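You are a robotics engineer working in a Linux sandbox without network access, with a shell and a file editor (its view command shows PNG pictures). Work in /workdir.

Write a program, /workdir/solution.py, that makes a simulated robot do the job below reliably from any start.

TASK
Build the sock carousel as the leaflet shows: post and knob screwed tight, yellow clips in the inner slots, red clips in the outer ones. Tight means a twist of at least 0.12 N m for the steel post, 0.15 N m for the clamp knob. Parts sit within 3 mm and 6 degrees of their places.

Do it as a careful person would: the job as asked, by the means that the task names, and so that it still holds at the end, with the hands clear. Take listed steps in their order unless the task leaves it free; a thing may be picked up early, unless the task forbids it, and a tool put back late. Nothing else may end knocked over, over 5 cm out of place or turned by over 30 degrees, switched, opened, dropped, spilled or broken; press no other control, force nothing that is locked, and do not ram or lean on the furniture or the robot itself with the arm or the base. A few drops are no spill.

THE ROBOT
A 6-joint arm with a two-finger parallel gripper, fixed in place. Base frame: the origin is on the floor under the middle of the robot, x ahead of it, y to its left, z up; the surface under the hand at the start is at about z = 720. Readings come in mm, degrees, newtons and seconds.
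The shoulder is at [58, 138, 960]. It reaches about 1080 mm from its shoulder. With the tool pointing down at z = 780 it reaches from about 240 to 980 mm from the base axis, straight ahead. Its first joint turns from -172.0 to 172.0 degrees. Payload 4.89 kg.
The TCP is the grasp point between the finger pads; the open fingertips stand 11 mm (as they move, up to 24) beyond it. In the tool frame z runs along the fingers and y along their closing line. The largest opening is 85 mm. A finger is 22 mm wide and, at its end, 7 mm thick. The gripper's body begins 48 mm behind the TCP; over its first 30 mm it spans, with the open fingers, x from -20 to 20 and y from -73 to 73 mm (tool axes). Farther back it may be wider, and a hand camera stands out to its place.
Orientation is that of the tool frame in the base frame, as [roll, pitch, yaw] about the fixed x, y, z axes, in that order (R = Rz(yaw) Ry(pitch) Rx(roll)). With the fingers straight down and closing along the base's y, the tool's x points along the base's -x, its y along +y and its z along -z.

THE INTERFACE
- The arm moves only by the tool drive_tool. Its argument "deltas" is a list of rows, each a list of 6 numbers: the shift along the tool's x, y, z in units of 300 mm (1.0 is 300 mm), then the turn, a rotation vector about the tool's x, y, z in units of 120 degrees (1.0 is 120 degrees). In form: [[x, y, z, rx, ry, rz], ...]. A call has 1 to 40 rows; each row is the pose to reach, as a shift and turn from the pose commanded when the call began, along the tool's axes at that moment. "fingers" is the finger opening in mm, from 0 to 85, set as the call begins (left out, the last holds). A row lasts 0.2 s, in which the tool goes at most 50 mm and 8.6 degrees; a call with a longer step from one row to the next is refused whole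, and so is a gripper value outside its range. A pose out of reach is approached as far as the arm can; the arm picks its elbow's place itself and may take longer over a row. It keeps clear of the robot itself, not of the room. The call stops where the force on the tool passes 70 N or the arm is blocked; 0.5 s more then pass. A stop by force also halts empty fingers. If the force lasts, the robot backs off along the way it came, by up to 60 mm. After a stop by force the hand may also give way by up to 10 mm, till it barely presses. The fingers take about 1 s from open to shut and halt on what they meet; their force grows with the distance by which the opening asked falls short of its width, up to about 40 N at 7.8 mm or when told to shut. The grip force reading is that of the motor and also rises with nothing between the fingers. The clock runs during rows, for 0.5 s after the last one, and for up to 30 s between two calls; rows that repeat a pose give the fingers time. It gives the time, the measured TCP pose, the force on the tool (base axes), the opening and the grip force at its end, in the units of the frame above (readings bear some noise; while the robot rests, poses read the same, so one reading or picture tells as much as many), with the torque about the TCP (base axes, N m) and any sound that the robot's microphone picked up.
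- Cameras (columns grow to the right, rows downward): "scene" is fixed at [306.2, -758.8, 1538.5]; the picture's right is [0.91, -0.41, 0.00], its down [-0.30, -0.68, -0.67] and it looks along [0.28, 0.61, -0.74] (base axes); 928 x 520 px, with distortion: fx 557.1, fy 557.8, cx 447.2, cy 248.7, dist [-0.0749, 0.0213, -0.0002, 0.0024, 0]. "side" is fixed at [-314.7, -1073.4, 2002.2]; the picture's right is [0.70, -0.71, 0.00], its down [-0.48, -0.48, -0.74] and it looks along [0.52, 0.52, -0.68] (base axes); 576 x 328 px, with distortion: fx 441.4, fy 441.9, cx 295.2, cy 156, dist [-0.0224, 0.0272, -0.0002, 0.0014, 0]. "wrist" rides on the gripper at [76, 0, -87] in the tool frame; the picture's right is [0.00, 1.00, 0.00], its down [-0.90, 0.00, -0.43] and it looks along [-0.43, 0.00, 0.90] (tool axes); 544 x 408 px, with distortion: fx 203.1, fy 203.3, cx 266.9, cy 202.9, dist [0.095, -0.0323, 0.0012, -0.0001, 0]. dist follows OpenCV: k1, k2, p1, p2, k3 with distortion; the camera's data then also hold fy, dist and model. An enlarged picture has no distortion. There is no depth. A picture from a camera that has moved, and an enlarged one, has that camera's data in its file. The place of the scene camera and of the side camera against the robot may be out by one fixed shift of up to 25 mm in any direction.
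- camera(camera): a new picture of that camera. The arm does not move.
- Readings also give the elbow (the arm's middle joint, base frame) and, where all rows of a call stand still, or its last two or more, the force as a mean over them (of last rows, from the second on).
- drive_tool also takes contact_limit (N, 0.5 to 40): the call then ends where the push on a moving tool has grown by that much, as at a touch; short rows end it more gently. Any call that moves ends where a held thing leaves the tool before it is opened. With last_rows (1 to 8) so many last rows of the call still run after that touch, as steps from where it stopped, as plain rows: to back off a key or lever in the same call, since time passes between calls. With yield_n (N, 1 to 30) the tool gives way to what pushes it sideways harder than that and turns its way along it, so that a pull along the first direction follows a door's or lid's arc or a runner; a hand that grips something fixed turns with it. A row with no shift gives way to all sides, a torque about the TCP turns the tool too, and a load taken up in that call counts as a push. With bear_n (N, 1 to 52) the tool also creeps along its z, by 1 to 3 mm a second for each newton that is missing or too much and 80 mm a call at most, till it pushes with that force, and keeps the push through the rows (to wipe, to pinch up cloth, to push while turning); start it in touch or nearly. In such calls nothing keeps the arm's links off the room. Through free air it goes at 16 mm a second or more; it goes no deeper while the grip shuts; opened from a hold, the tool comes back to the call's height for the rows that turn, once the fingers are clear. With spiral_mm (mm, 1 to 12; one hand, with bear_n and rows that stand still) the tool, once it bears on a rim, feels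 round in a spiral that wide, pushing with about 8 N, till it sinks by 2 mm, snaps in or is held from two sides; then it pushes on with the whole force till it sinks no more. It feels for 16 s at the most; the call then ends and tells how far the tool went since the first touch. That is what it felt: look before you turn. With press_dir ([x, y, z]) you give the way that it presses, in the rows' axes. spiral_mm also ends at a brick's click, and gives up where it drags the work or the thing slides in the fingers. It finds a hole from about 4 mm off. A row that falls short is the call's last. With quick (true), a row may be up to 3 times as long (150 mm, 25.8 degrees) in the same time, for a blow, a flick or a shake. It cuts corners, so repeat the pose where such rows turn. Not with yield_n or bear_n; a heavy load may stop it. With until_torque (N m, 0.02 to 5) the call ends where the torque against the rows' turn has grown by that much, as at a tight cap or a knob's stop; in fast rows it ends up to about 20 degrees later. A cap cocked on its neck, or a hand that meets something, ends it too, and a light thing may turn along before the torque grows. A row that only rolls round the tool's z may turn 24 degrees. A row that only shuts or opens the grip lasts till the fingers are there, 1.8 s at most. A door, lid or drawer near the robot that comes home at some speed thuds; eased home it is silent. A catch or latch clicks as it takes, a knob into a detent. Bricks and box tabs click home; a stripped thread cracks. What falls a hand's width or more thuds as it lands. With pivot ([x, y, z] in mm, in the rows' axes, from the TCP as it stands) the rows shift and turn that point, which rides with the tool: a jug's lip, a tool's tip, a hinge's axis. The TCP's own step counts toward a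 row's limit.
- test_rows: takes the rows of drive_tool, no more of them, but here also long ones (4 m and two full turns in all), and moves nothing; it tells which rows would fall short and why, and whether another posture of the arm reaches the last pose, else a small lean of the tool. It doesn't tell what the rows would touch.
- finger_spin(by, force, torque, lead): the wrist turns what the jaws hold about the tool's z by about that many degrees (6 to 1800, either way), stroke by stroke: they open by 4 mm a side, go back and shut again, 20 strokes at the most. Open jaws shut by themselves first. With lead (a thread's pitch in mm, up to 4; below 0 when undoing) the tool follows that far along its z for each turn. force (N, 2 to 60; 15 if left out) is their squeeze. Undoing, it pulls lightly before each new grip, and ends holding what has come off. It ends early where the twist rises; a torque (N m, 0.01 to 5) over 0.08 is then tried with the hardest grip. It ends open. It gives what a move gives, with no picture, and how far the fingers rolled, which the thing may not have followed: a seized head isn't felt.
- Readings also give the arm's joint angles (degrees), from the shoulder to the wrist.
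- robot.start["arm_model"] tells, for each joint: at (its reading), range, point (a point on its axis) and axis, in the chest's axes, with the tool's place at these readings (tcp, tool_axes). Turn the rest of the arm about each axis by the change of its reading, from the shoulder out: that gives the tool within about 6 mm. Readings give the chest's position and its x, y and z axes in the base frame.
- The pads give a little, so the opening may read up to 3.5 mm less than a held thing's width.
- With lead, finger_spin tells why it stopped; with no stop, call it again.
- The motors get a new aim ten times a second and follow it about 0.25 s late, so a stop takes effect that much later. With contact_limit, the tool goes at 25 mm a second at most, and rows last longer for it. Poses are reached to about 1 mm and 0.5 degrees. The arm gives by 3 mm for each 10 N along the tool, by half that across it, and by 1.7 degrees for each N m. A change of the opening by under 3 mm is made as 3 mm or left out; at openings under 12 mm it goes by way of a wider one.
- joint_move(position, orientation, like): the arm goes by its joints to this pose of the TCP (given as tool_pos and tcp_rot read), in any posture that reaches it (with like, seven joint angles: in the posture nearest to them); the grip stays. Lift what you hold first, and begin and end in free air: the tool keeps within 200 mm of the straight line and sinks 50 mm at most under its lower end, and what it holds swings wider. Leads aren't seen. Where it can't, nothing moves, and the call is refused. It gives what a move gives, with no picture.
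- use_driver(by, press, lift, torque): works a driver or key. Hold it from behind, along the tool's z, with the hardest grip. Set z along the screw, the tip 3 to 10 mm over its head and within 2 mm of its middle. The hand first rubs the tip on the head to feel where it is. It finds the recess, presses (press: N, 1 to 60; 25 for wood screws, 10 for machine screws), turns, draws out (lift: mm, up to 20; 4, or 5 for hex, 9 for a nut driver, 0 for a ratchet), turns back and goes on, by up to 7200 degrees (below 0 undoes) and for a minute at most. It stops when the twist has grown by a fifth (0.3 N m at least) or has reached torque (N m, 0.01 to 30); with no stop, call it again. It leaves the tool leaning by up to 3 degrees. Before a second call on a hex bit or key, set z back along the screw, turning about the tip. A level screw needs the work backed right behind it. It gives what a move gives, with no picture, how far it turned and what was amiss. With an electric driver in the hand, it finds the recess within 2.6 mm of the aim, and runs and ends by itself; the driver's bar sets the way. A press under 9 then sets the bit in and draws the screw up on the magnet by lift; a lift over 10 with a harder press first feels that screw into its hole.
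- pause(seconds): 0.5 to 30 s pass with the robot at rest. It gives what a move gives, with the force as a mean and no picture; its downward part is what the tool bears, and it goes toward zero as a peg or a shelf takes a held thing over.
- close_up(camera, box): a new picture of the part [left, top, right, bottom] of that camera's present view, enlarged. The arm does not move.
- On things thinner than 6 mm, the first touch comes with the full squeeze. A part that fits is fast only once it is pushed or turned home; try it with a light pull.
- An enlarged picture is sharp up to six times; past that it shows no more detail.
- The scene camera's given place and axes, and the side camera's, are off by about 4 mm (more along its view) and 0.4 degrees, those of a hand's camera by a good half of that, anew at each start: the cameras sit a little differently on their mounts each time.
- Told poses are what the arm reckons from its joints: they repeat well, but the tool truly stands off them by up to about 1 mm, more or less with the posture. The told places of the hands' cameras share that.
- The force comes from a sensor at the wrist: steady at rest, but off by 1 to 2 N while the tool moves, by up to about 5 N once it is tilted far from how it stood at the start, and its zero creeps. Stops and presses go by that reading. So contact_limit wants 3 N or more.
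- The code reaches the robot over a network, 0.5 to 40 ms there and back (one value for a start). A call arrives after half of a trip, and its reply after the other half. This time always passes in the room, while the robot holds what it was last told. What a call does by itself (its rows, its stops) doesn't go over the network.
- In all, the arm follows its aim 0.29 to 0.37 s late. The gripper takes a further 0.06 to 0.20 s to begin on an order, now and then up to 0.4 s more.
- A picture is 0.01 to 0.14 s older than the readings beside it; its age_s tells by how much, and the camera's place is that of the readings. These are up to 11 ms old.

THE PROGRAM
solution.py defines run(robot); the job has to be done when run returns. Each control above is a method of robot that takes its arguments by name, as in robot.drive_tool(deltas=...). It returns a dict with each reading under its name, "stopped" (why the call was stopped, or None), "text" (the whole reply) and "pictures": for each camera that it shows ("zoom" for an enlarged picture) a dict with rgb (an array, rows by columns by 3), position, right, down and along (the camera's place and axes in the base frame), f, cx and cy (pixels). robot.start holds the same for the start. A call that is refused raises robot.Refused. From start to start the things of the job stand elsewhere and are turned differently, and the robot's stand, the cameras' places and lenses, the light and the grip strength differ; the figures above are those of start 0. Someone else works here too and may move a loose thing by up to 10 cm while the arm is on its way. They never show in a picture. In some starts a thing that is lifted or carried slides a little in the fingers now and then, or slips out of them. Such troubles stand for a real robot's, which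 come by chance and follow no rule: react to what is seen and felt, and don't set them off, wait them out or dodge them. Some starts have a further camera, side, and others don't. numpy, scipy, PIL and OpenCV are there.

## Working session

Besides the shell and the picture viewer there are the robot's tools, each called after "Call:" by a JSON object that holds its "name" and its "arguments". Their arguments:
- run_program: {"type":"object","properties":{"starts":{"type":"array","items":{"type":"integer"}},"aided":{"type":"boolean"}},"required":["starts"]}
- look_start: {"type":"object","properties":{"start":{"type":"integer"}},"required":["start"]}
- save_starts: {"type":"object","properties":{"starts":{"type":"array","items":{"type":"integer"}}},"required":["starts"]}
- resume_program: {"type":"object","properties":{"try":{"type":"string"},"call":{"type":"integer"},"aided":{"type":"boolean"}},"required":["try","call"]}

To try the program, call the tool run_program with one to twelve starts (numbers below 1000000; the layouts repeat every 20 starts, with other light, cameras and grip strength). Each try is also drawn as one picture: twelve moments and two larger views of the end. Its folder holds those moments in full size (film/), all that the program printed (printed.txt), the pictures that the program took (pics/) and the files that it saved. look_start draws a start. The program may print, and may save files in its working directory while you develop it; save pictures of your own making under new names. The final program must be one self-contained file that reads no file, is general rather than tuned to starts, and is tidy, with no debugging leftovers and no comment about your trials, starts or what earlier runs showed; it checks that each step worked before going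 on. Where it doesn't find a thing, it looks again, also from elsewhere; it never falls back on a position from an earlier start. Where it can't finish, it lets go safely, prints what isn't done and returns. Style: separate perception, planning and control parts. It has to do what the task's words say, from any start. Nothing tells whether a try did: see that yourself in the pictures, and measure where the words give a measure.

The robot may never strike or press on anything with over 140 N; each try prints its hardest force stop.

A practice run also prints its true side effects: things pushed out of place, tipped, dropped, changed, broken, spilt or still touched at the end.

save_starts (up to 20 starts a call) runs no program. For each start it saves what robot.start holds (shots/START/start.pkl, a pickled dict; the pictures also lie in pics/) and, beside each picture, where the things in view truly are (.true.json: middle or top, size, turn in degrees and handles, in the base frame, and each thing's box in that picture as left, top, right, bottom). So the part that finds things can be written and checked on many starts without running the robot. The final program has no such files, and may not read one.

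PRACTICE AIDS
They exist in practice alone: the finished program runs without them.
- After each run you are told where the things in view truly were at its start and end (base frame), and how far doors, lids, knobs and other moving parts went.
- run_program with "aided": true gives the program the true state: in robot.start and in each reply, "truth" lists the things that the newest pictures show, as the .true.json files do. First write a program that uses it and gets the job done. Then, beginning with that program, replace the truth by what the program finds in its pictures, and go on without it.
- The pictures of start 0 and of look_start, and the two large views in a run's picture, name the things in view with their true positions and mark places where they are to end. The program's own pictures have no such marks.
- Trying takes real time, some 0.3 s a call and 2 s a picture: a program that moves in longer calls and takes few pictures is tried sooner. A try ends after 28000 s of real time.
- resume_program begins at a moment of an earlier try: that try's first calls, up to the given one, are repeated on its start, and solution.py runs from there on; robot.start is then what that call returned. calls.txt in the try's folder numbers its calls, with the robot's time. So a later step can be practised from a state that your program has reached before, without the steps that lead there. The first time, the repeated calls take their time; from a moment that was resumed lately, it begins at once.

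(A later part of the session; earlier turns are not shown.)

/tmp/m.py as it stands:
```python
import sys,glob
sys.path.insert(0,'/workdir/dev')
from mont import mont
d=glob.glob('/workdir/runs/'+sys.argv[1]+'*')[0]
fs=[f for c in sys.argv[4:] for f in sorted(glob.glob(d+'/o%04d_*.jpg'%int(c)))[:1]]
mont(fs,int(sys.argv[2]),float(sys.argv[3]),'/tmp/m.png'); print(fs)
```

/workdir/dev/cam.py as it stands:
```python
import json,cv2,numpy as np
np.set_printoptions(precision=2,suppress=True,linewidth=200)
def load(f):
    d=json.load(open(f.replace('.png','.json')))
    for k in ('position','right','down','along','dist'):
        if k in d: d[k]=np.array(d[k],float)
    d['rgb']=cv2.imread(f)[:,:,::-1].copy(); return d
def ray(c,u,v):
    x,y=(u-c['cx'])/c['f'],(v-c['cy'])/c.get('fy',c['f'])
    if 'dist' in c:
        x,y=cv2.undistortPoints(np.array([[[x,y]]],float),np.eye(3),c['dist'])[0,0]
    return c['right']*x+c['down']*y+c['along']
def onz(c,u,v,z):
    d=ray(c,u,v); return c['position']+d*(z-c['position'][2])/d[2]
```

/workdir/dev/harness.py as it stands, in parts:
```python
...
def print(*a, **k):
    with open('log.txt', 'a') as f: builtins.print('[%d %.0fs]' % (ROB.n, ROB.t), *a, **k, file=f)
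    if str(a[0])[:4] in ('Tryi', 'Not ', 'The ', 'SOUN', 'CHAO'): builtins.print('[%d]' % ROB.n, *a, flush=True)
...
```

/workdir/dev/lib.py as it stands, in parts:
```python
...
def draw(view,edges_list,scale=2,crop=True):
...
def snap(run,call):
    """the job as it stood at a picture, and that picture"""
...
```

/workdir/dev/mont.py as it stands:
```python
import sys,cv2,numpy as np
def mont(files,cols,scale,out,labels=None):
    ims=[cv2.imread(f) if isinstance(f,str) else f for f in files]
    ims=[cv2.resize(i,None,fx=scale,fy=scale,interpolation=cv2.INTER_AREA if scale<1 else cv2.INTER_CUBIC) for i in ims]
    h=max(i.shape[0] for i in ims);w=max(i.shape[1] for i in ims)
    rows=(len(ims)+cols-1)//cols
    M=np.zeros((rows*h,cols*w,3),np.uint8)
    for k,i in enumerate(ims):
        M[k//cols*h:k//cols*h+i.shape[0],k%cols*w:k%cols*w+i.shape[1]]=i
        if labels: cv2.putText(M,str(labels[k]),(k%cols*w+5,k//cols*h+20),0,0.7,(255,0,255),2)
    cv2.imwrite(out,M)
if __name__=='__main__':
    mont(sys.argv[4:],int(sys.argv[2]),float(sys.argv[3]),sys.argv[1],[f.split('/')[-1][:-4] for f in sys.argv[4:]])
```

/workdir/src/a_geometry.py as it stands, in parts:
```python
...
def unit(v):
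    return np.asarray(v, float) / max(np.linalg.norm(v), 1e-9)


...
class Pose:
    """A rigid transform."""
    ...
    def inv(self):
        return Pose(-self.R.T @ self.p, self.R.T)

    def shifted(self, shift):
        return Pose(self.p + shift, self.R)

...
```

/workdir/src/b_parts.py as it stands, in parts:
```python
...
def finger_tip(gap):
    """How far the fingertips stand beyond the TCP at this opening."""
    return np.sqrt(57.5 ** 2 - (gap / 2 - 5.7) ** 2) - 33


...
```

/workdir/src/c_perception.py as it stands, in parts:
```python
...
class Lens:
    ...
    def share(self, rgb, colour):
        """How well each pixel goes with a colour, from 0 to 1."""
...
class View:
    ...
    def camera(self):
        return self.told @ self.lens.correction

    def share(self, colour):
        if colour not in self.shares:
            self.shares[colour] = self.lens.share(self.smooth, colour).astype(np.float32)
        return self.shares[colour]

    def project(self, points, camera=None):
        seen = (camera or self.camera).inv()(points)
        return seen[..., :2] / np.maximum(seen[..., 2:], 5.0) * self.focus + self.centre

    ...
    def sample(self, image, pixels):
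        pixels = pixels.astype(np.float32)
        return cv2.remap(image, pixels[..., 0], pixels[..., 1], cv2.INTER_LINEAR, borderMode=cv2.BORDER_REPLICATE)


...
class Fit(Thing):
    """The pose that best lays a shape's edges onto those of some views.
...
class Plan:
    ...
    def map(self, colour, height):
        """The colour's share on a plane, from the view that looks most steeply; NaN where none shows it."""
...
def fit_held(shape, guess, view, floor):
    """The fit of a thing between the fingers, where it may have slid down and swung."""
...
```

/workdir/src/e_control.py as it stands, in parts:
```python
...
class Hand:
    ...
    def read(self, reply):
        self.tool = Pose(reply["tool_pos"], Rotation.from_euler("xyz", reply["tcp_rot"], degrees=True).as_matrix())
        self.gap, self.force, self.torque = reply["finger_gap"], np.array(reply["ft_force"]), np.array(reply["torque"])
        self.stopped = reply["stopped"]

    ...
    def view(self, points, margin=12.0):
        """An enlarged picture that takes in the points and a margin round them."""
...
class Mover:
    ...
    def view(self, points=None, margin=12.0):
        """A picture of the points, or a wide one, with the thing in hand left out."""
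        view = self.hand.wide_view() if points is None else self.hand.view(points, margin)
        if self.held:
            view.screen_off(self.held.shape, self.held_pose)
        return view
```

View /tmp/m.png

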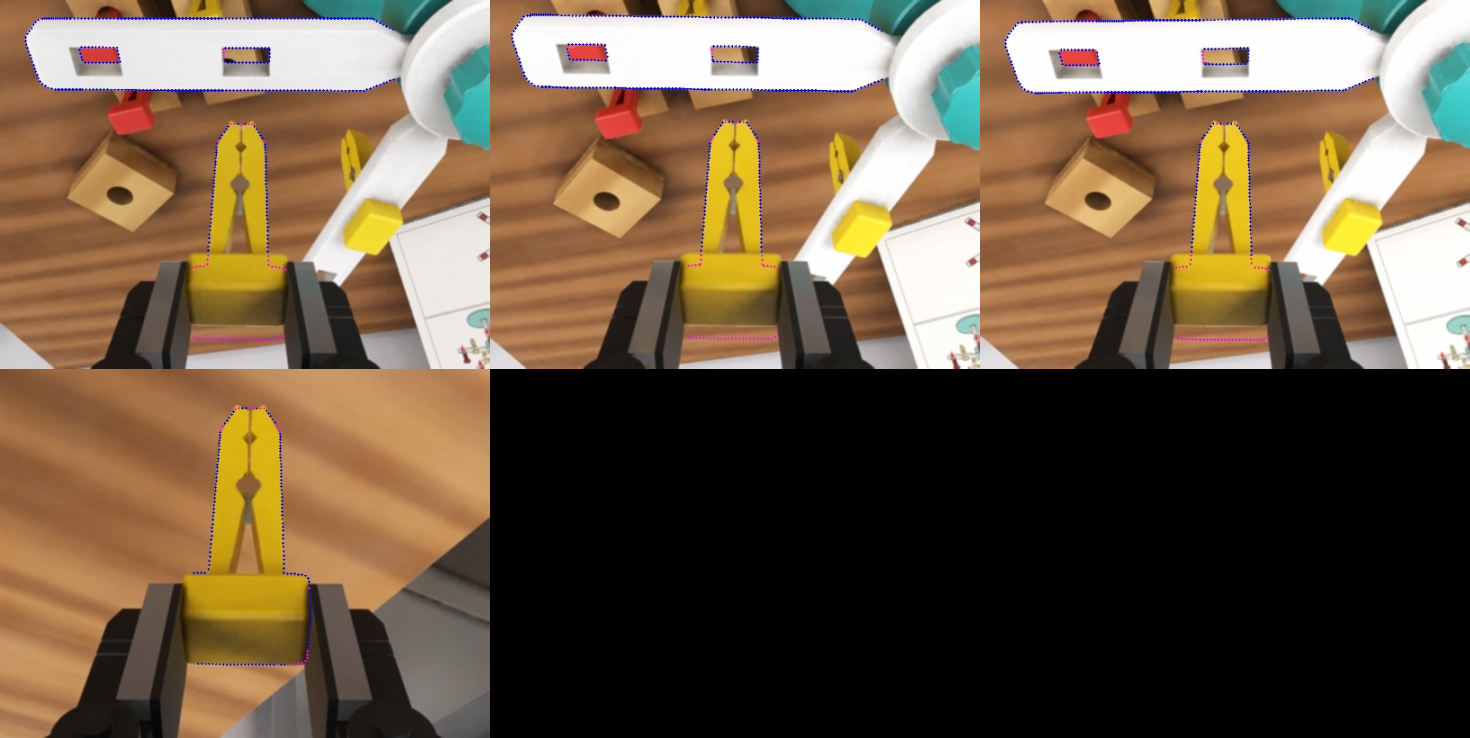

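```bash
cd /workdir && dev/lg.sh 037_start152 276 288 170; sed -n 1,399p src/c_perception.py
```

```text
276 move err [0.32 0.56 2.74] F [-0.3 0.1 1.4] gap 17.9
280 fitted yellow clip sup 0.97 n99 shift [1.4 0.6 -0.3] turn [0.7 -0.3 -0.1]
280 STEP fit the yellow clip
280 route yellow clip [677.7 -329. 788.6] yaw 88.3 tilt 0.0 None 0.3s
280 route yellow clip [627.6 -327.1 788.5] yaw 87.6 tilt 0.0 None 0.0s
280 route yellow clip [577.7 -325.6 788.7] yaw 88.3 tilt 0.1 cost 6.7 at [0. 8. 29.] lean 20/20 j6 -48/-25 open 40 0.2s
282 loose yellow clip sup 0.94 n133 shift [0.4 0.5 0.2] turn [0.2 -0.3 -0.3]
283 move err [0.19 0. 0.92] F [0.6 0.2 -0.6] gap 39.9
286 held yellow clip sup 0.76 n165 shift [-0.3 -0.4 3.5] turn [0.9 1.8 0.3] tries 37
288 held yellow clip sup 0.65 n126 shift [-0.7 0.6 0.5] turn [0.2 -0. -0.] tries 37
288 fitted arm sup 0.99 n407 shift [0.3 0.8 -0.5] turn [0.3 0.3 0.4]


# ======================================================================================
# Perception
# ======================================================================================
class Lens:
    """What is learnt about the hand camera: its colour cast and how it truly sits on its mount."""

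    def __init__(self):
        self.correction, self.gain, self.table_tone = Pose(), np.ones(3, np.float32), 38.0

    def balance(self, views):
        pixels = np.vstack([view.smooth[::3, ::3].reshape(-1, 3) for view in views])
        pale = pixels[(pixels.min(1) > 0.72 * pixels.max(1)) & (abs(pixels.max(1) - 195) < 52)]
        if len(pale) > 200:
            self.gain = 1 / np.median(pale / pale.mean(1, keepdims=True), axis=0)
        hue, strength, value = cv2.cvtColor(pixels[None] * self.gain, cv2.COLOR_RGB2HSV)[0].T
        brown = (abs(hue - 30) < 15) & (strength > 0.35) & (value > 60)
        if brown.any():
            self.table_tone = float(np.median((hue + 20 * strength)[brown]))
        for view in views:
            view.shares.clear()

    def share(self, rgb, colour):
        """How well each pixel goes with a colour, from 0 to 1."""
        hue, strength, value = cv2.split(cv2.cvtColor(rgb * self.gain, cv2.COLOR_RGB2HSV))
        hue, tone = np.where(hue > 300, hue - 360, hue), hue + 20 * strength - self.table_tone
        teal = ramp(abs(hue - 172), 55, 35) * ramp(strength, 0.15, 0.28) * ramp(value, 15, 30)
        brown = ramp(abs(hue - 32), 24, 18) * ramp(strength, 0.15, 0.25) * ramp(value, 20, 40)
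        yellow = ramp(hue + 30 * strength, 62, 67) * ramp(hue, 36, 42) * ramp(hue, 85, 72) * ramp(value, 35, 55)
        return {"teal": lambda: teal,
                "white": lambda: ramp(strength, 0.36, 0.2) * ramp(value, 60, 100),
                "grey": lambda: ramp(strength, 0.45, 0.25),
                "yellow": lambda: yellow * ramp(strength, 0.3, 0.4),
                "pale yellow": lambda: np.maximum(yellow, ramp(abs(hue - 60), 16, 12)) * ramp(strength, 0.16, 0.26),
                "red": lambda: ramp(abs(hue - 1), 18, 12) * ramp(strength, 0.32, 0.45) * ramp(value, 35, 55),
                "wood": lambda: brown * ramp(tone, 3.5, 6.5) * ramp(strength, 0.28, 0.36) * (1 - yellow),
                "table": lambda: brown * ramp(strength, 0.26, 0.36) * (1 - yellow)}[colour]()


class View:
    """One enlarged picture of the hand camera, with the hand as it stood."""

    def __init__(self, picture, lens, tool, gap):
        u, _, v = np.linalg.svd(np.column_stack([picture["right"], picture["down"], picture["along"]]))
        self.told, self.lens, self.tool, self.gap = Pose(picture["position"], u @ v), lens, tool, gap
        self.focus, self.centre = picture["f"], np.array([picture["cx"], picture["cy"]])
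        self.smooth = cv2.GaussianBlur(np.asarray(picture["rgb"], np.float32), (0, 0), 0.8)
        self.size = np.array(self.smooth.shape[1::-1])
        self.shares, self.screen, self.blockers = {}, None, []

    @property
    def camera(self):
        return self.told @ self.lens.correction

    def share(self, colour):
        if colour not in self.shares:
            self.shares[colour] = self.lens.share(self.smooth, colour).astype(np.float32)
        return self.shares[colour]

    def project(self, points, camera=None):
        seen = (camera or self.camera).inv()(points)
        return seen[..., :2] / np.maximum(seen[..., 2:], 5.0) * self.focus + self.centre

    def shows(self, points, camera=None, border=4):
        """Which points lie in the picture, and not behind the fingers or anything else that is known to hide them."""
        pixels = self.project(points, camera)
        shown = ((pixels > border) & (pixels < self.size - border - 1)).all(1)
        if self.screen is not None:
            column, row = np.clip(np.round(pixels), 0, self.size - 1).astype(int).T
            shown &= self.screen[row, column] == 0
        for thing in self.blockers:
            shown &= ~thing.hides(self.told.p, points)
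        return shown & ~behind_hand(self.tool.inv()(points), self.gap)

    def outlines(self, shape, pose, camera=None, above=-np.inf):
        """The mask of a thing in this picture, and the corners that bound each of its solids."""
        mask, loops = np.zeros(self.size[::-1], np.uint8), []
        for solid in shape.solids:
            points = np.maximum(pose(solid), (-np.inf, -np.inf, above))
            pixels = np.clip(self.project(points, camera), -5000, 5000)
            order = cv2.convexHull(pixels.astype(np.float32), returnPoints=False)[:, 0]
            cv2.fillConvexPoly(mask, np.round(pixels[order] * 16).astype(np.int32), 1, shift=4)
            loops.append(points[order])
        return mask, loops

    def screen_off(self, shape, pose, above=-np.inf):
        """Leaves out the pixels that a nearer thing covers, or its part above a height."""
        mask = cv2.dilate(self.outlines(shape, pose, above=above)[0], np.ones((7, 7), np.uint8))
        self.screen = mask if self.screen is None else self.screen | mask

    def sample(self, image, pixels):
        pixels = pixels.astype(np.float32)
        return cv2.remap(image, pixels[..., 0], pixels[..., 1], cv2.INTER_LINEAR, borderMode=cv2.BORDER_REPLICATE)


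class Edges:
    """Points on a thing's outline and rims in one view, and how far off the picture's edges lie from them."""

    def __init__(self, view, camera, shape, colour, pose, reach, floor):
        self.camera = camera
        mask, loops = view.outlines(shape, pose, camera)
        facing = unit(camera.p - pose(shape.centre)) @ pose.R[:, 2]
        rims = [pose(rim) for rim in shape.rims if facing * np.sign(rim[0, 2] - shape.centre[2]) > 0.3]
        spots = [self.spread(view, loop, number >= len(loops)) for number, loop in enumerate(loops + rims)]
        points, normals, on_rim = (np.concatenate(column) for column in zip(*spots))
        pixels = view.project(points, camera)
        column, row = np.clip(np.round(pixels + 2.2 * normals), 0, view.size - 1).astype(int).T
        keep = (on_rim | (mask[row, column] == 0)) & view.shows(points, camera) & (points[:, 2] > floor)
        self.points, self.pixels, self.normals, self.on_rim = points[keep], pixels[keep], normals[keep], on_rim[keep]
        self.offset = self.weight = self.inside = self.blended = np.zeros(0)
        if keep.any():
            self.search(view, colour, reach)
        seen = camera.inv()(self.points)
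        across = np.column_stack([self.normals, -(self.normals * seen[:, :2]).sum(1) / seen[:, 2]])
        self.pull = (across * view.focus / seen[:, 2:]) @ camera.R.T

    def spread(self, view, loop, is_rim):
        """Evenly spaced points round a loop, with normals that point away from the material."""
        pixels = np.clip(view.project(loop, self.camera), -5000, 5000)
        sides = np.roll(pixels, -1, 0) - pixels
        lengths = np.linalg.norm(sides, axis=1) + 1e-9
        marks = np.arange(1.0, lengths.sum(), max(4.0, lengths.sum() / 200))
        side = np.searchsorted(np.cumsum(lengths), marks)
        share = 1 - (np.cumsum(lengths)[side] - marks) / lengths[side]
        normals = (sides[:, ::-1] * (1, -1) / lengths[:, None])[side]
        normals *= np.sign((normals * (pixels[side] - pixels.mean(0))).sum(1, keepdims=True)) * (-1 if is_rim else 1)
        return loop[side] + share[:, None] * (np.roll(loop, -1, 0) - loop)[side], normals, np.full(len(side), is_rim)

    def search(self, view, colour, reach):
        step = 0.5 if reach < 8 else 1.0
        one, count = int(1 / step), int((reach + 2.5) / step)
        along = np.arange(-count, count + 1) * step
        line = self.pixels[:, None] + along[:, None] * self.normals[:, None]
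        rgb = view.sample(view.smooth, line)
        drop = np.roll(rgb, one, 1) - np.roll(rgb, -one, 1)
        slope = np.linalg.norm(drop, axis=2)
        inside, outside = np.ones_like(slope), np.zeros_like(slope)
        if colour != MIRROR:
            share = view.sample(view.share(colour), line)
            slope[self.on_rim] = np.maximum(drop[self.on_rim].sum(2), 0) / 1.7
            inside, outside = np.roll(share, 2 * one, 1), np.roll(share, -2 * one, 1) * ~self.on_rim[:, None]
        before, after = np.roll(slope, 1, 1), np.roll(slope, -1, 1)
        score = ramp(slope, 3, 22) * inside * (1 - 0.75 * outside) * (slope >= before) * (slope >= after)
        best = np.argmax(score * np.exp(-0.5 * (along / reach) ** 2) * (abs(along) <= reach), axis=1)
        at = np.arange(len(best)), best
        bend = np.minimum(before[at] - 2 * slope[at] + after[at], -1e-6)
        self.offset = along[best] + step * np.clip(0.5 * (before[at] - after[at]) / bend, -1, 1)
        self.weight = score[at] * (abs(along[best]) <= reach)
        self.inside, self.blended = inside[:, count], (inside * outside)[:, count]

    def motion(self, frame):
        """How the points move along their normals, per mm and degree of a shift and turn in a frame."""
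        lever = np.radians(np.cross(self.points - frame.p, self.pull))
        return np.hstack([self.pull @ frame.R, lever @ frame.R])

    @property
    def matched(self):
        return (self.weight > 0.15) & (abs(self.offset) < 1.5)

    @property
    def lopsidedness(self):
        return np.linalg.norm(self.normals[self.matched].mean(0) - self.normals.mean(0)) if self.matched.any() else 1.0


class Fit(Thing):
    """The pose that best lays a shape's edges onto those of some views.

    slack says how far the guess may be off (three shifts, three turns) in the anchor's frame, reach how far
    edges are looked for; what lies below floor is hidden, and rim_trust weighs rims against the outline.
    seen is the length of the outline in view, support the share of it that was found (less if all lies on one
    side), and merit ranks rival fits to the same views.
    """
    MOUNT_SLACK = np.array([2.0, 2.0, 2.5, 0.25, 0.25, 0.25])
    ARM_SLACK = 0.3
    UNEVENLY_LIT = {"white": "grey", "yellow": "pale yellow"}

    def __init__(self, shape, guess, views, slack, anchor=None, reach=6.0, floor=-np.inf, calibrate=False,
                 shaded=False, rim_trust=1.0):
        super().__init__(shape, guess)
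        self.rim_trust = rim_trust
        self.colour = self.UNEVENLY_LIT.get(shape.colour, shape.colour) if shaded else shape.colour
        self.views, self.floor, self.anchor = views, floor, anchor or level_frame(shape, guess)
        self.mount, self.cameras = Pose(), [view.camera for view in views]
        loose = np.repeat([self.ARM_SLACK] * (len(views) - 1) + [self.ARM_SLACK if calibrate else 0.0], 3)
        self.slack = np.maximum(np.concatenate([slack, self.MOUNT_SLACK * calibrate, loose]), 1e-3)
        self.moved = np.zeros(len(self.slack))
        for span in np.geomspace(max(reach, 1.0), 0.5, 5 + int(reach > 4) + int(reach > 10)):
            self.improve(self.edges(span))
        self.found = self.edges(0.5)
        self.seen = sum(len(edges.offset) for edges in self.found)
        matched = sum(edges.matched.sum() for edges in self.found)
        unclear = sum((edges.blended * ~edges.matched).sum() for edges in self.found)
        missed = self.seen - matched - 0.6 * unclear
        self.support, self.merit = matched / (matched + missed + 3), matched - 1.5 * missed
        self.support *= 1 - 0.5 * ramp(min(edges.lopsidedness for edges in self.found), 0.45, 0.8)

    def edges(self, span):
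        return [Edges(view, camera, self.shape, self.colour, self.pose,
                      np.clip(span * view.focus / np.linalg.norm(self.middle - camera.p), 2.5, 50), self.floor)
                for view, camera in zip(self.views, self.cameras)]

    def improve(self, found):
        rows = []
        for number, edges in enumerate(found):
            block = np.zeros((len(edges.offset), len(self.slack)))
            block[:, :6], block[:, 6:12] = edges.motion(self.anchor), -edges.motion(edges.camera)
            block[:, 12 + 3 * number:15 + 3 * number] = block[:, 6:9]
            rows.append(block)
        rows = np.vstack(rows)
        offset, trust, on_rim = (np.concatenate([getattr(edges, key) for edges in found])
                                 for key in ("offset", "weight", "on_rim"))
        if trust.sum() < 2:
            return
        trust = trust * np.where(on_rim, self.rim_trust, 1)
        step, widest = np.zeros(len(self.slack)), max(np.percentile(abs(offset[trust > 0]), 80), 1.0)
        for scale in np.geomspace(1.5 * widest, max(widest / 3, 0.9), 4):
            weight = trust / (1 + ((offset - rows @ step) / scale) ** 2) ** 2 / (1 + 0.5 * scale) ** 2
            step = np.linalg.solve(rows.T @ (rows * weight[:, None]) + np.diag(self.slack ** -2),
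                                   rows.T @ (weight * offset) - self.moved / self.slack ** 2)
        self.moved += step
        self.pose = self.anchor @ twist(step) @ self.anchor.inv() @ self.pose
        self.anchor = self.anchor.shifted(self.anchor.R @ step[:3])
        self.mount = self.mount @ twist(step[6:12])
        self.cameras = [camera @ twist(step[6:12]) @ Pose(shift)
                        for camera, shift in zip(self.cameras, step[12:].reshape(-1, 3))]


def best_fit(fits):
    return max(fits, key=lambda fit: fit.merit, default=None)


def level_frame(shape, pose):
    """A level frame in the middle of a thing, with x under the thing's own x."""
    return upright(pose(shape.centre), pose.yaw)


class Plan:
    """The views of a survey, laid onto level planes and seen from straight above."""
    CELL = 2.5

    def __init__(self, views, level, middle, radius):
        self.views, self.level, self.maps = views, level, {}
        steps = np.arange(-radius, radius, self.CELL)
        self.grid = np.stack(np.meshgrid(middle[0] + steps, middle[1] + steps), -1)

    def map(self, colour, height):
        """The colour's share on a plane, from the view that looks most steeply; NaN where none shows it."""
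        height = 10 * round(height / 10)
        if (colour, height) not in self.maps:
            points = np.dstack([self.grid, np.full(self.grid.shape[:2], self.level + height)])
            result, steepest = np.full(points.shape[:2], np.nan, np.float32), np.zeros(points.shape[:2])
            for view in self.views:
                pixels, rays = view.project(points), view.camera.p - points
                steep = rays[..., 2] / np.linalg.norm(rays, axis=2)
                better = ((pixels > 1) & (pixels < view.size - 2)).all(2) & (steep > steepest)
                better[better] = view.shows(points[better], border=1)
                result[better], steepest[better] = view.sample(view.share(colour), pixels)[better], steep[better]
            self.maps[colour, height] = result
        return self.maps[colour, height]

    def stencil(self, shape, pose):
        """A filter that answers 1 to the shape's plan on an empty ground."""
        half = int(np.linalg.norm(pose(shape.corners)[:, :2], axis=1).max() / self.CELL) + 7
        inner = np.zeros((2 * half + 1, 2 * half + 1), np.uint8)
        for solid in shape.solids:
            hull = cv2.convexHull((pose(solid)[:, :2] / self.CELL + half).astype(np.float32))
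            cv2.fillConvexPoly(inner, np.round(hull * 16).astype(np.int32), 1, shift=4)
        away = ndimage.distance_transform_edt(~ndimage.binary_fill_holes(inner)) * self.CELL
        ring = (away > 5) & (away < 15)
        return (inner / inner.sum() - ring / ring.sum()).astype(np.float32)

    def spots(self, shape, rest, allowed, count, least=0.25):
        """The likeliest poses of a shape that rests in a given way."""
        heights = rest(shape.corners)[:, 2]
        shares = np.nan_to_num(self.map(shape.colour, heights.min() if shape is POST_TOP else 0.85 * heights.max()))
        standing, step = shape.is_round and abs(rest.R[2, 2]) > 0.99, np.clip(700 / shape.radius, 5, 20)
        yaws = [0] if standing else np.arange(0, 360 if shape is POST_GLEAM else 180, step)
        scores = np.stack([cv2.filter2D(shares, -1, self.stencil(shape, upright((0, 0, 0), yaw) @ rest),
                                        borderType=cv2.BORDER_CONSTANT) for yaw in yaws])
        score = scores.max(0) * allowed
        apart = int(max(11, 0.5 * shape.radius / self.CELL))
        peaks = np.argwhere((score == ndimage.maximum_filter(score, apart)) & (score > least))
        peaks = sorted(map(tuple, peaks), key=lambda peak: -score[peak])[:count]
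        return [upright((*self.grid[peak], self.level), yaws[scores[(slice(None), *peak)].argmax()]) for peak in peaks]

    def at(self, mask, point):
        cell = np.clip(np.round((point[:2] - self.grid[0, 0]) / self.CELL).astype(int), 0, len(self.grid) - 1)
        return mask[cell[1], cell[0]]

    def table(self):
        """The outline of the table top, as far as it is seen."""
        brown = ndimage.binary_opening(self.map("table", 0) > 0.5, iterations=6)
        labels, count = ndimage.label(brown)
        if not count:
            return None
        points = self.grid[labels == np.bincount(labels[brown]).argmax()]
        return cv2.convexHull(points.astype(np.float32))[:, 0]

    def within(self, outline, margin):
        mask = np.zeros(self.grid.shape[:2], np.uint8)
        cv2.fillConvexPoly(mask, np.round((outline - self.grid[0, 0]) / self.CELL).astype(np.int32), 1)
        return ndimage.distance_transform_edt(mask) * self.CELL > margin

    def covered(self, things):
        mask = np.zeros(self.grid.shape[:2], np.uint8)
        for thing in things:
            if thing.middle[2] < self.level + 100:
                corners = (thing.pose(thing.shape.corners)[:, :2] - self.grid[0, 0]) / self.CELL
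                cv2.fillConvexPoly(mask, cv2.convexHull(np.round(corners).astype(np.int32)), 1)
        return mask > 0

    def leaflet(self, table):
        """The leaflet's pose, from the long straight edge on which it stands."""
        brown = self.map("table", 0) > 0.5
        sheet = ndimage.binary_opening(ndimage.binary_closing(self.map("white", 0) > 0.5, iterations=2), iterations=8)
        edge = self.grid[sheet & ndimage.binary_dilation(brown, iterations=2) & self.within(table, 25)]
        best = 80, None
        for yaw in np.arange(-50, 50, 0.5):
            local = edge @ rotation(yaw * Z)[:2, :2]
            depth = densest(local[:, 0], 7)
            row = local[abs(local[:, 0] - depth) < 3.6, 1]
            row = row[abs(row - densest(row, 440)) < 221]
            if len(row) > best[0]:
                middle = depth * heading(yaw) + np.percentile(row, [1, 99]).mean() * heading(yaw + 90)
                best = len(row), upright(middle + self.level * Z, yaw)
        return best[1]


def densest(values, width):
    """The middle of the window that holds the most values."""
    values = np.sort(values)
    if not len(values):
        return 0.0
    return values[np.argmax(np.searchsorted(values, values + width) - np.arange(len(values)))] + width / 2


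def views_of(views, shape, pose, count=2):
    """The views that show the most of a thing, the best one last."""
    def worth(view):
        ray = view.camera.p - pose(shape.centre)
        return view.shows(pose(shape.corners)).mean() ** 2 * unit(ray)[2] * view.focus / np.linalg.norm(ray)

    best = sorted(views, key=worth)[-count:]
    return [view for view in best if worth(view) >= 0.25 * worth(best[-1])]


def resting_poses(shape, spot, rests):
    """The poses of a thing on a spot, over some ways to rest and the turns that look alike from afar."""
    return [spot @ upright((0, 0, 0), turn) @ rest for rest in rests
            for turn in (shape.trials if rest.tilt < 15 else (0, 90, 180, 270) if shape.radius < 35 else (0, 180))]


def fit_resting(shape, spot, rests, views):
    """The best fit of a thing near a spot; a part that is long, or not well matched, may be propped up."""
    views = views_of(views, shape, spot @ rests[0])
    floor = spot.p[2] + RACK_TOP if rests[0] is IN_RACK else -np.inf

    def best(lifts, slack):
        fits = [Fit(shape, guess, views, slack, reach=10, floor=floor)
                for lift in lifts for guess in resting_poses(shape, spot.shifted(lift * Z), rests)]
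        return best_fit([fit for fit in fits if fit.cloud[:, 2].min() > spot.p[2] - 9] or fits)

    if shape in (ARM, POST_GLEAM):
        return best((0, 18), (15, 15, 15, 2, 12, 15) if shape is ARM else (15, 15, 15, 10, 10, 15))
    fit = best([0], (15, 15, 1, 0.5, 0.5, 15))
    if 0.2 < fit.support < 0.7 and shape in PARTS and rests[0] is not IN_RACK:
        return best_fit([fit, best((8, 30), (15, 15, 12, 10, 10, 15))])
    return fit


def fit_loose(thing, views):
    """A new measure of a loose thing, near where it was seen."""
    shape, pose = thing.look, thing.pose
    floor = pose.p[2] - IN_RACK.p[2] + RACK_TOP if shape in CLIP_SLOTS and pose.tilt < 30 else -np.inf
    slack = (8, 8, 4, 2, 4, 8) if shape is ARM else (8, 8, 1.5, 1, 1, 8 * bool(shape.period or pose.tilt > 30))
    best = Fit(shape, pose, views, slack, reach=7, floor=floor)
    if best.support < 0.85:
        guesses = [pose.turned(turn * pose.R[:, 2], about=thing.middle) for turn in shape.trials]
        best = best_fit([best] + [Fit(shape, guess, views, slack, reach=12, floor=floor) for guess in guesses])
    return best


def fit_anyhow(first, views, level):
    """Goes on from a first fit, with views from two sides, to a thing that may lie any way up and on anything."""
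    shape, pose = first.shape, first.pose
    if shape is ARM:
        guesses = [pose @ Pose().turned(roll * X, about=-5 * Z) for roll in range(30, 360, 30)]
        guesses += [guess.turned(180 * Z, about=first.middle) for guess in guesses[2::3] + [pose]]
    else:
        rests = [rest for rest in shape.rests if rest is not IN_RACK]
        guesses = [guess for lift in (0, FOOT_TOP)
                   for guess in resting_poses(shape, upright((*first.middle[:2], level + lift), pose.yaw), rests)]
    fits = [Fit(shape, guess, views, (12, 12, 12, 12, 12, 12), reach=12) for guess in guesses]
    again = [Fit(shape, pose, views, (10, 10, 10, 8, 8, 8), reach=reach, floor=first.floor) for reach in (5, 14)]
    best = best_fit(again + [fit for fit in fits if fit.cloud[:, 2].min() > level - 6])
    return best if best.merit > best_fit(again).merit + 0.03 * best.seen else best_fit(again)
```

```bash
cd /workdir && cat > /tmp/t152.py <<'E'
exec(open('/workdir/dev/lib.py').read())
def fit2(shape, guess, view, floor):
    pads = view.tool @ Pose((finger_tip(view.gap) - 8) * Z)
    across = pads.R[:, 1]
    slack = np.array((3, 0.7, 3, 0.7, 3, 4 * bool(shape.period) if shape.is_round else 0.7))
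    kept = Fit(shape, guess, [view], slack, pads, 4, floor, shaded=True)
    ray=unit(guess(shape.centre)-view.camera.p)
    out=[kept]+[Fit(shape, guess.shifted(d*ray), [view], slack, pads, 4, floor, shaded=True) for d in (-5,5)]
    out+=[Fit(shape, guess.shifted(d*view.tool.R[:,2]), [view], slack, pads, 4, floor, shaded=True) for d in (-4,4)]
    return out
for c in (286,288,294,302,342,364,372):
    job,v=snap('037_start152',c); m=job.mover
    print(c,[(round(f.support,2),round(f.merit),(v.tool.inv()@f.pose).p.round(1).tolist()) for f in fit2(m.held.shape,m.held_pose,v,-np.inf)], m.in_hand.p)
E
python /tmp/t152.py; python /tmp/m.py 037_start152 2 1.3 286 288
```

```text
286 [(np.float64(0.69), 37, [2.9, -0.7, 29.1]), (np.float64(0.69), 38, [3.1, -0.7, 28.7]), (np.float64(0.67), 34, [2.7, -0.7, 29.6]), (np.float64(0.79), 77, [0.8, -0.8, 26.1]), (np.float64(0.68), 34, [2.7, -0.7, 29.4])] [ 2.05 -0.   29.67]
288 [(np.float64(0.65), 20, [1.0, -0.5, 25.8]), (np.float64(0.67), 25, [1.2, -0.5, 24.9]), (np.float64(0.67), 25, [0.6, -0.5, 26.5]), (np.float64(0.69), 31, [0.5, -0.5, 24.5]), (np.float64(0.69), 32, [3.1, -0.5, 28.7])] [ 0.39 -0.81 26.54]
294 [(np.float64(0.65), 19, [1.4, -0.5, 25.8]), (np.float64(0.68), 29, [1.2, -0.5, 25.0]), (np.float64(0.67), 24, [0.9, -0.5, 26.6]), (np.float64(0.66), 23, [0.9, -0.5, 24.7]), (np.float64(0.7), 34, [3.2, -0.4, 28.7])] [ 0.96 -0.52 25.78]
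302 [(np.float64(0.66), 22, [1.1, -0.4, 26.2]), (np.float64(0.66), 23, [1.2, -0.5, 25.3]), (np.float64(0.66), 23, [0.9, -0.4, 26.8]), (np.float64(0.66), 23, [0.8, -0.5, 25.1]), (np.float64(0.69), 32, [2.9, -0.4, 28.8])] [ 1.36 -0.51 25.85]
342 [(np.float64(0.68), 27, [0.9, -0.5, 26.1]), (np.float64(0.68), 28, [0.8, -0.5, 25.1]), (np.float64(0.69), 31, [2.8, -0.4, 29.0]), (np.float64(0.68), 27, [0.6, -0.5, 25.2]), (np.float64(0.68), 30, [2.9, -0.4, 28.8])] [ 1.06 -0.73 26.  ]
364 [(np.float64(0.67), 27, [0.8, -0.8, 26.1]), (np.float64(0.68), 28, [1.0, -0.8, 25.3]), (np.float64(0.66), 23, [1.0, -0.8, 27.0]), (np.float64(0.68), 28, [0.9, -0.8, 25.5]), (np.float64(0.69), 31, [2.9, -0.7, 29.0])] [ 1.2  -0.45 26.27]
372 [(np.float64(0.62), 14, [1.0, -1.2, 26.9]), (np.float64(0.63), 18, [1.0, -1.2, 26.3]), (np.float64(0.84), 108, [2.8, -1.2, 30.4]), (np.float64(0.62), 13, [0.7, -1.2, 26.1]), (np.float64(0.84), 106, [2.9, -1.2, 30.3])] [ 0.8  -0.77 26.11]
['/workdir/runs/037_start152/o0286_held.jpg', '/workdir/runs/037_start152/o0288_held.jpg']
```

View /tmp/m.png

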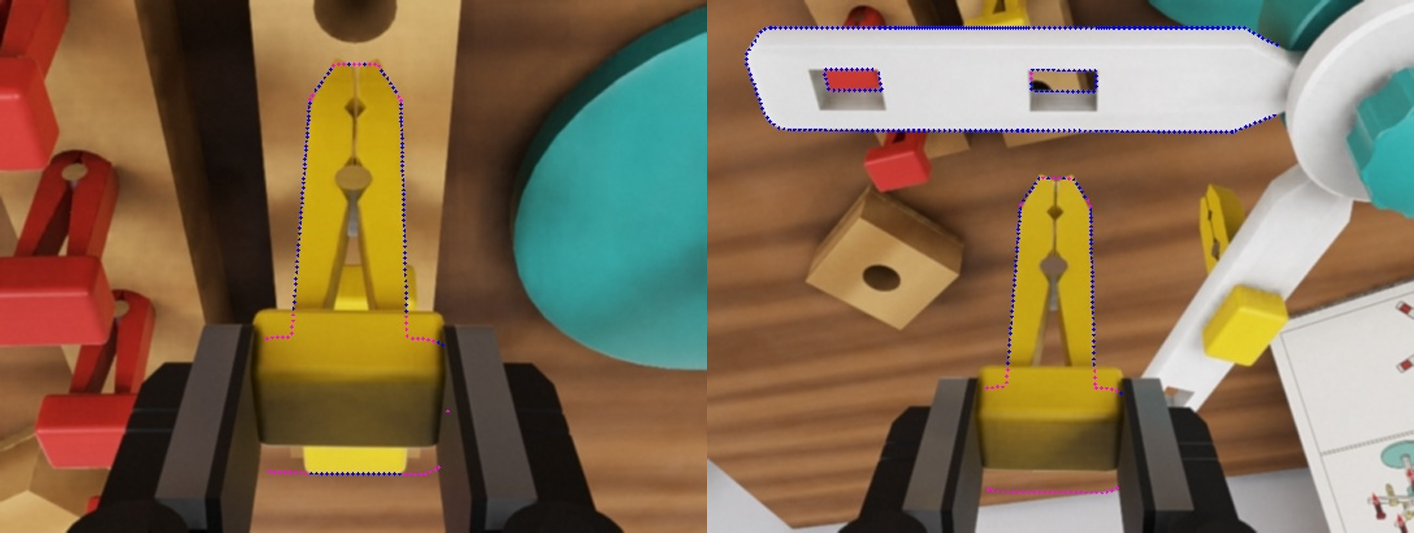

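```bash
cd /workdir && cat > /tmp/t152b.py <<'E'
exec(open('/workdir/dev/lib.py').read())
ims=[]
for c in (286,294):
    job,v=snap('037_start152',c); m=job.mover; shape=m.held.shape
    if c==286: true=m.in_hand
    pads = v.tool @ Pose((finger_tip(v.gap) - 8) * Z)
    f=Fit(shape, v.tool@true, [v], np.array((3,.7,3,.7,3,.7)), pads, 4, -np.inf, shaded=True)
    ims.append(draw(v,f.found,3))
    sh=v.share('pale yellow'); ims.append(cv2.resize((sh*255).astype(np.uint8),None,fx=1.3,fy=1.3)[:,:,None].repeat(3,2))
H=max(i.shape[0] for i in ims)
cv2.imwrite('/tmp/n.png',np.hstack([np.pad(i,((0,H-i.shape[0]),(0,4),(0,0))) for i in ims]))
E
python /tmp/t152b.py
```

```text
(no output)
```

View /tmp/n.png

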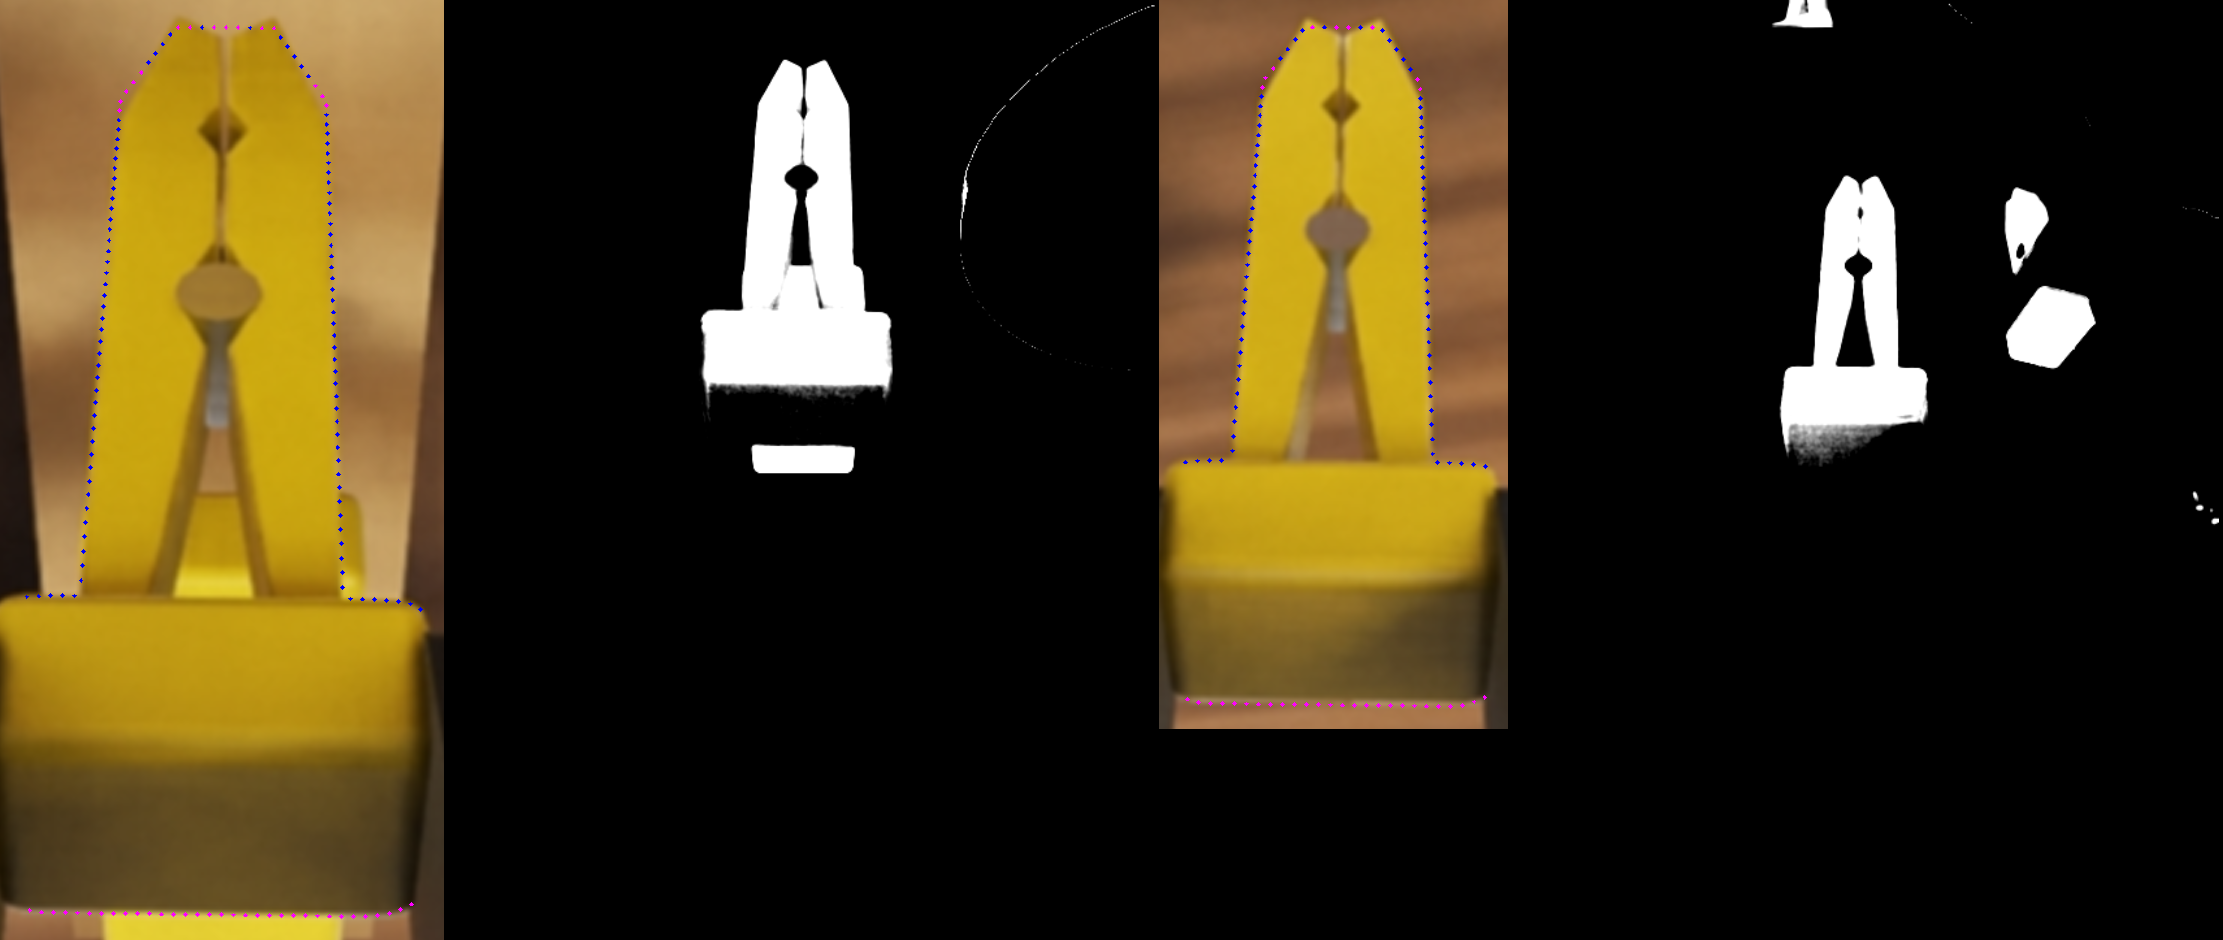

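```bash
cd /workdir && cat > /tmp/ty.py <<'E'
exec(open('/workdir/dev/lib.py').read())
import re,multiprocessing as mp
def work(run):
    out=[]
    calls=[(int(l[1:].split()[0]),l) for l in open(f'/workdir/runs/{run}/log.txt') if 'held yellow clip' in l]
    for c,l in calls[:14]:
        job,v=snap(run,c); m=job.mover
        f=fit_held(m.held.shape,m.held_pose,v,-np.inf)
        pts=f.pose(np.array([(x,y,12) for x in (-9,0,9) for y in (-6,0,6)],float))
        rgb=v.sample(v.smooth,v.project(pts)[None])*job.hand.lens.gain
        hsv=cv2.cvtColor(rgb.astype(np.float32),cv2.COLOR_RGB2HSV)[0]
        out.append((run,c,f.support,hsv.min(0),np.median(hsv,0),job.hand.lens.table_tone))
    return out
runs=[d.split('/')[-1] for d in sorted(glob.glob('/workdir/runs/03[17]_*'))]
with mp.Pool(6) as p: R=p.map(work,runs)
for r in R:
    if r:
        x=min(r,key=lambda x:x[2]); print(r[0][0],'mean %.2f min %.2f'%(np.mean([x[2] for x in r]),x[2]),x[1],x[3],x[4],round(x[5],1))
E
nproc; time python /tmp/ty.py
```

```text
2
031_start140 mean 0.71 min 0.55 303 [39.18  0.85 23.83] [44.77  0.92 86.68] 38.6
031_start141 mean 0.90 min 0.83 459 [39.93  0.54 42.04] [ 44.24   0.68 128.94] 37.0
031_start142 mean 0.85 min 0.68 330 [39.37  0.56 79.34] [ 42.16   0.64 106.5 ] 39.1
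031_start143 mean 0.88 min 0.73 353 [44.01  0.47 50.48] [ 47.05   0.65 173.89] 38.2
031_start144 mean 0.91 min 0.83 310 [41.09  0.68 32.4 ] [ 44.86   0.78 136.56] 37.9
031_start145 mean 0.94 min 0.91 352 [41.95  0.42 53.62] [ 47.29   0.62 158.75] 38.0
031_start146 mean 0.93 min 0.76 365 [42.74  0.42 70.61] [ 47.3    0.59 152.98] 38.4
031_start147 mean 0.90 min 0.85 375 [41.15  0.57 44.24] [ 43.46   0.77 132.67] 38.4
031_start148 mean 0.81 min 0.69 266 [40.46  0.57 74.53] [42.    0.65 90.54] 38.7
031_start149 mean 0.91 min 0.86 349 [41.4   0.55 31.83] [ 43.93   0.72 121.4 ] 38.2
031_start150 mean 0.86 min 0.75 313 [42.44  0.57 35.43] [ 46.81   0.74 140.53] 37.8
031_start151 mean 0.93 min 0.87 297 [40.46  0.57 36.62] [ 47.53   0.7  148.08] 38.9
037_start152 mean 0.74 min 0.65 294 [26.34  0.52 73.63] [ 40.41   0.56 111.79] 37.7
037_start153 mean 0.91 min 0.78 305 [43.62  0.64 31.5 ] [ 45.28   0.78 132.42] 37.5
037_start154 mean 0.85 min 0.59 303 [40.63  0.64 35.13] [ 45.32   0.76 139.59] 37.9
037_start155 mean 0.87 min 0.60 296 [40.35  0.52 57.98] [42.75  0.63 91.57] 37.5
037_start157 mean 0.88 min 0.78 331 [37.18  0.49 31.55] [ 44.21   0.69 124.27] 38.0
037_start158 mean 0.87 min 0.74 407 [42.72  0.63 58.95] [ 45.36   0.76 100.84] 37.8
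037_start159 mean 0.90 min 0.80 274 [42.49  0.8  42.99] [ 45.67   0.86 129.54] 37.0
037_start161 mean 0.88 min 0.75 373 [41.18  0.58 35.15] [ 43.76   0.7  108.41] 38.0
037_start162 mean 0.87 min 0.70 334 [36.18  0.54 69.62] [ 41.31   0.67 101.46] 37.2
037_start165 mean 0.90 min 0.79 343 [41.25  0.46 30.33] [ 45.34   0.68 124.34] 37.7
037_start169 mean 0.81 min 0.69 435 [40.37  0.63 38.6 ] [ 44.33   0.74 136.91] 38.9
real	0m14.631s
user	0m27.219s
sys	0m0.766s
```

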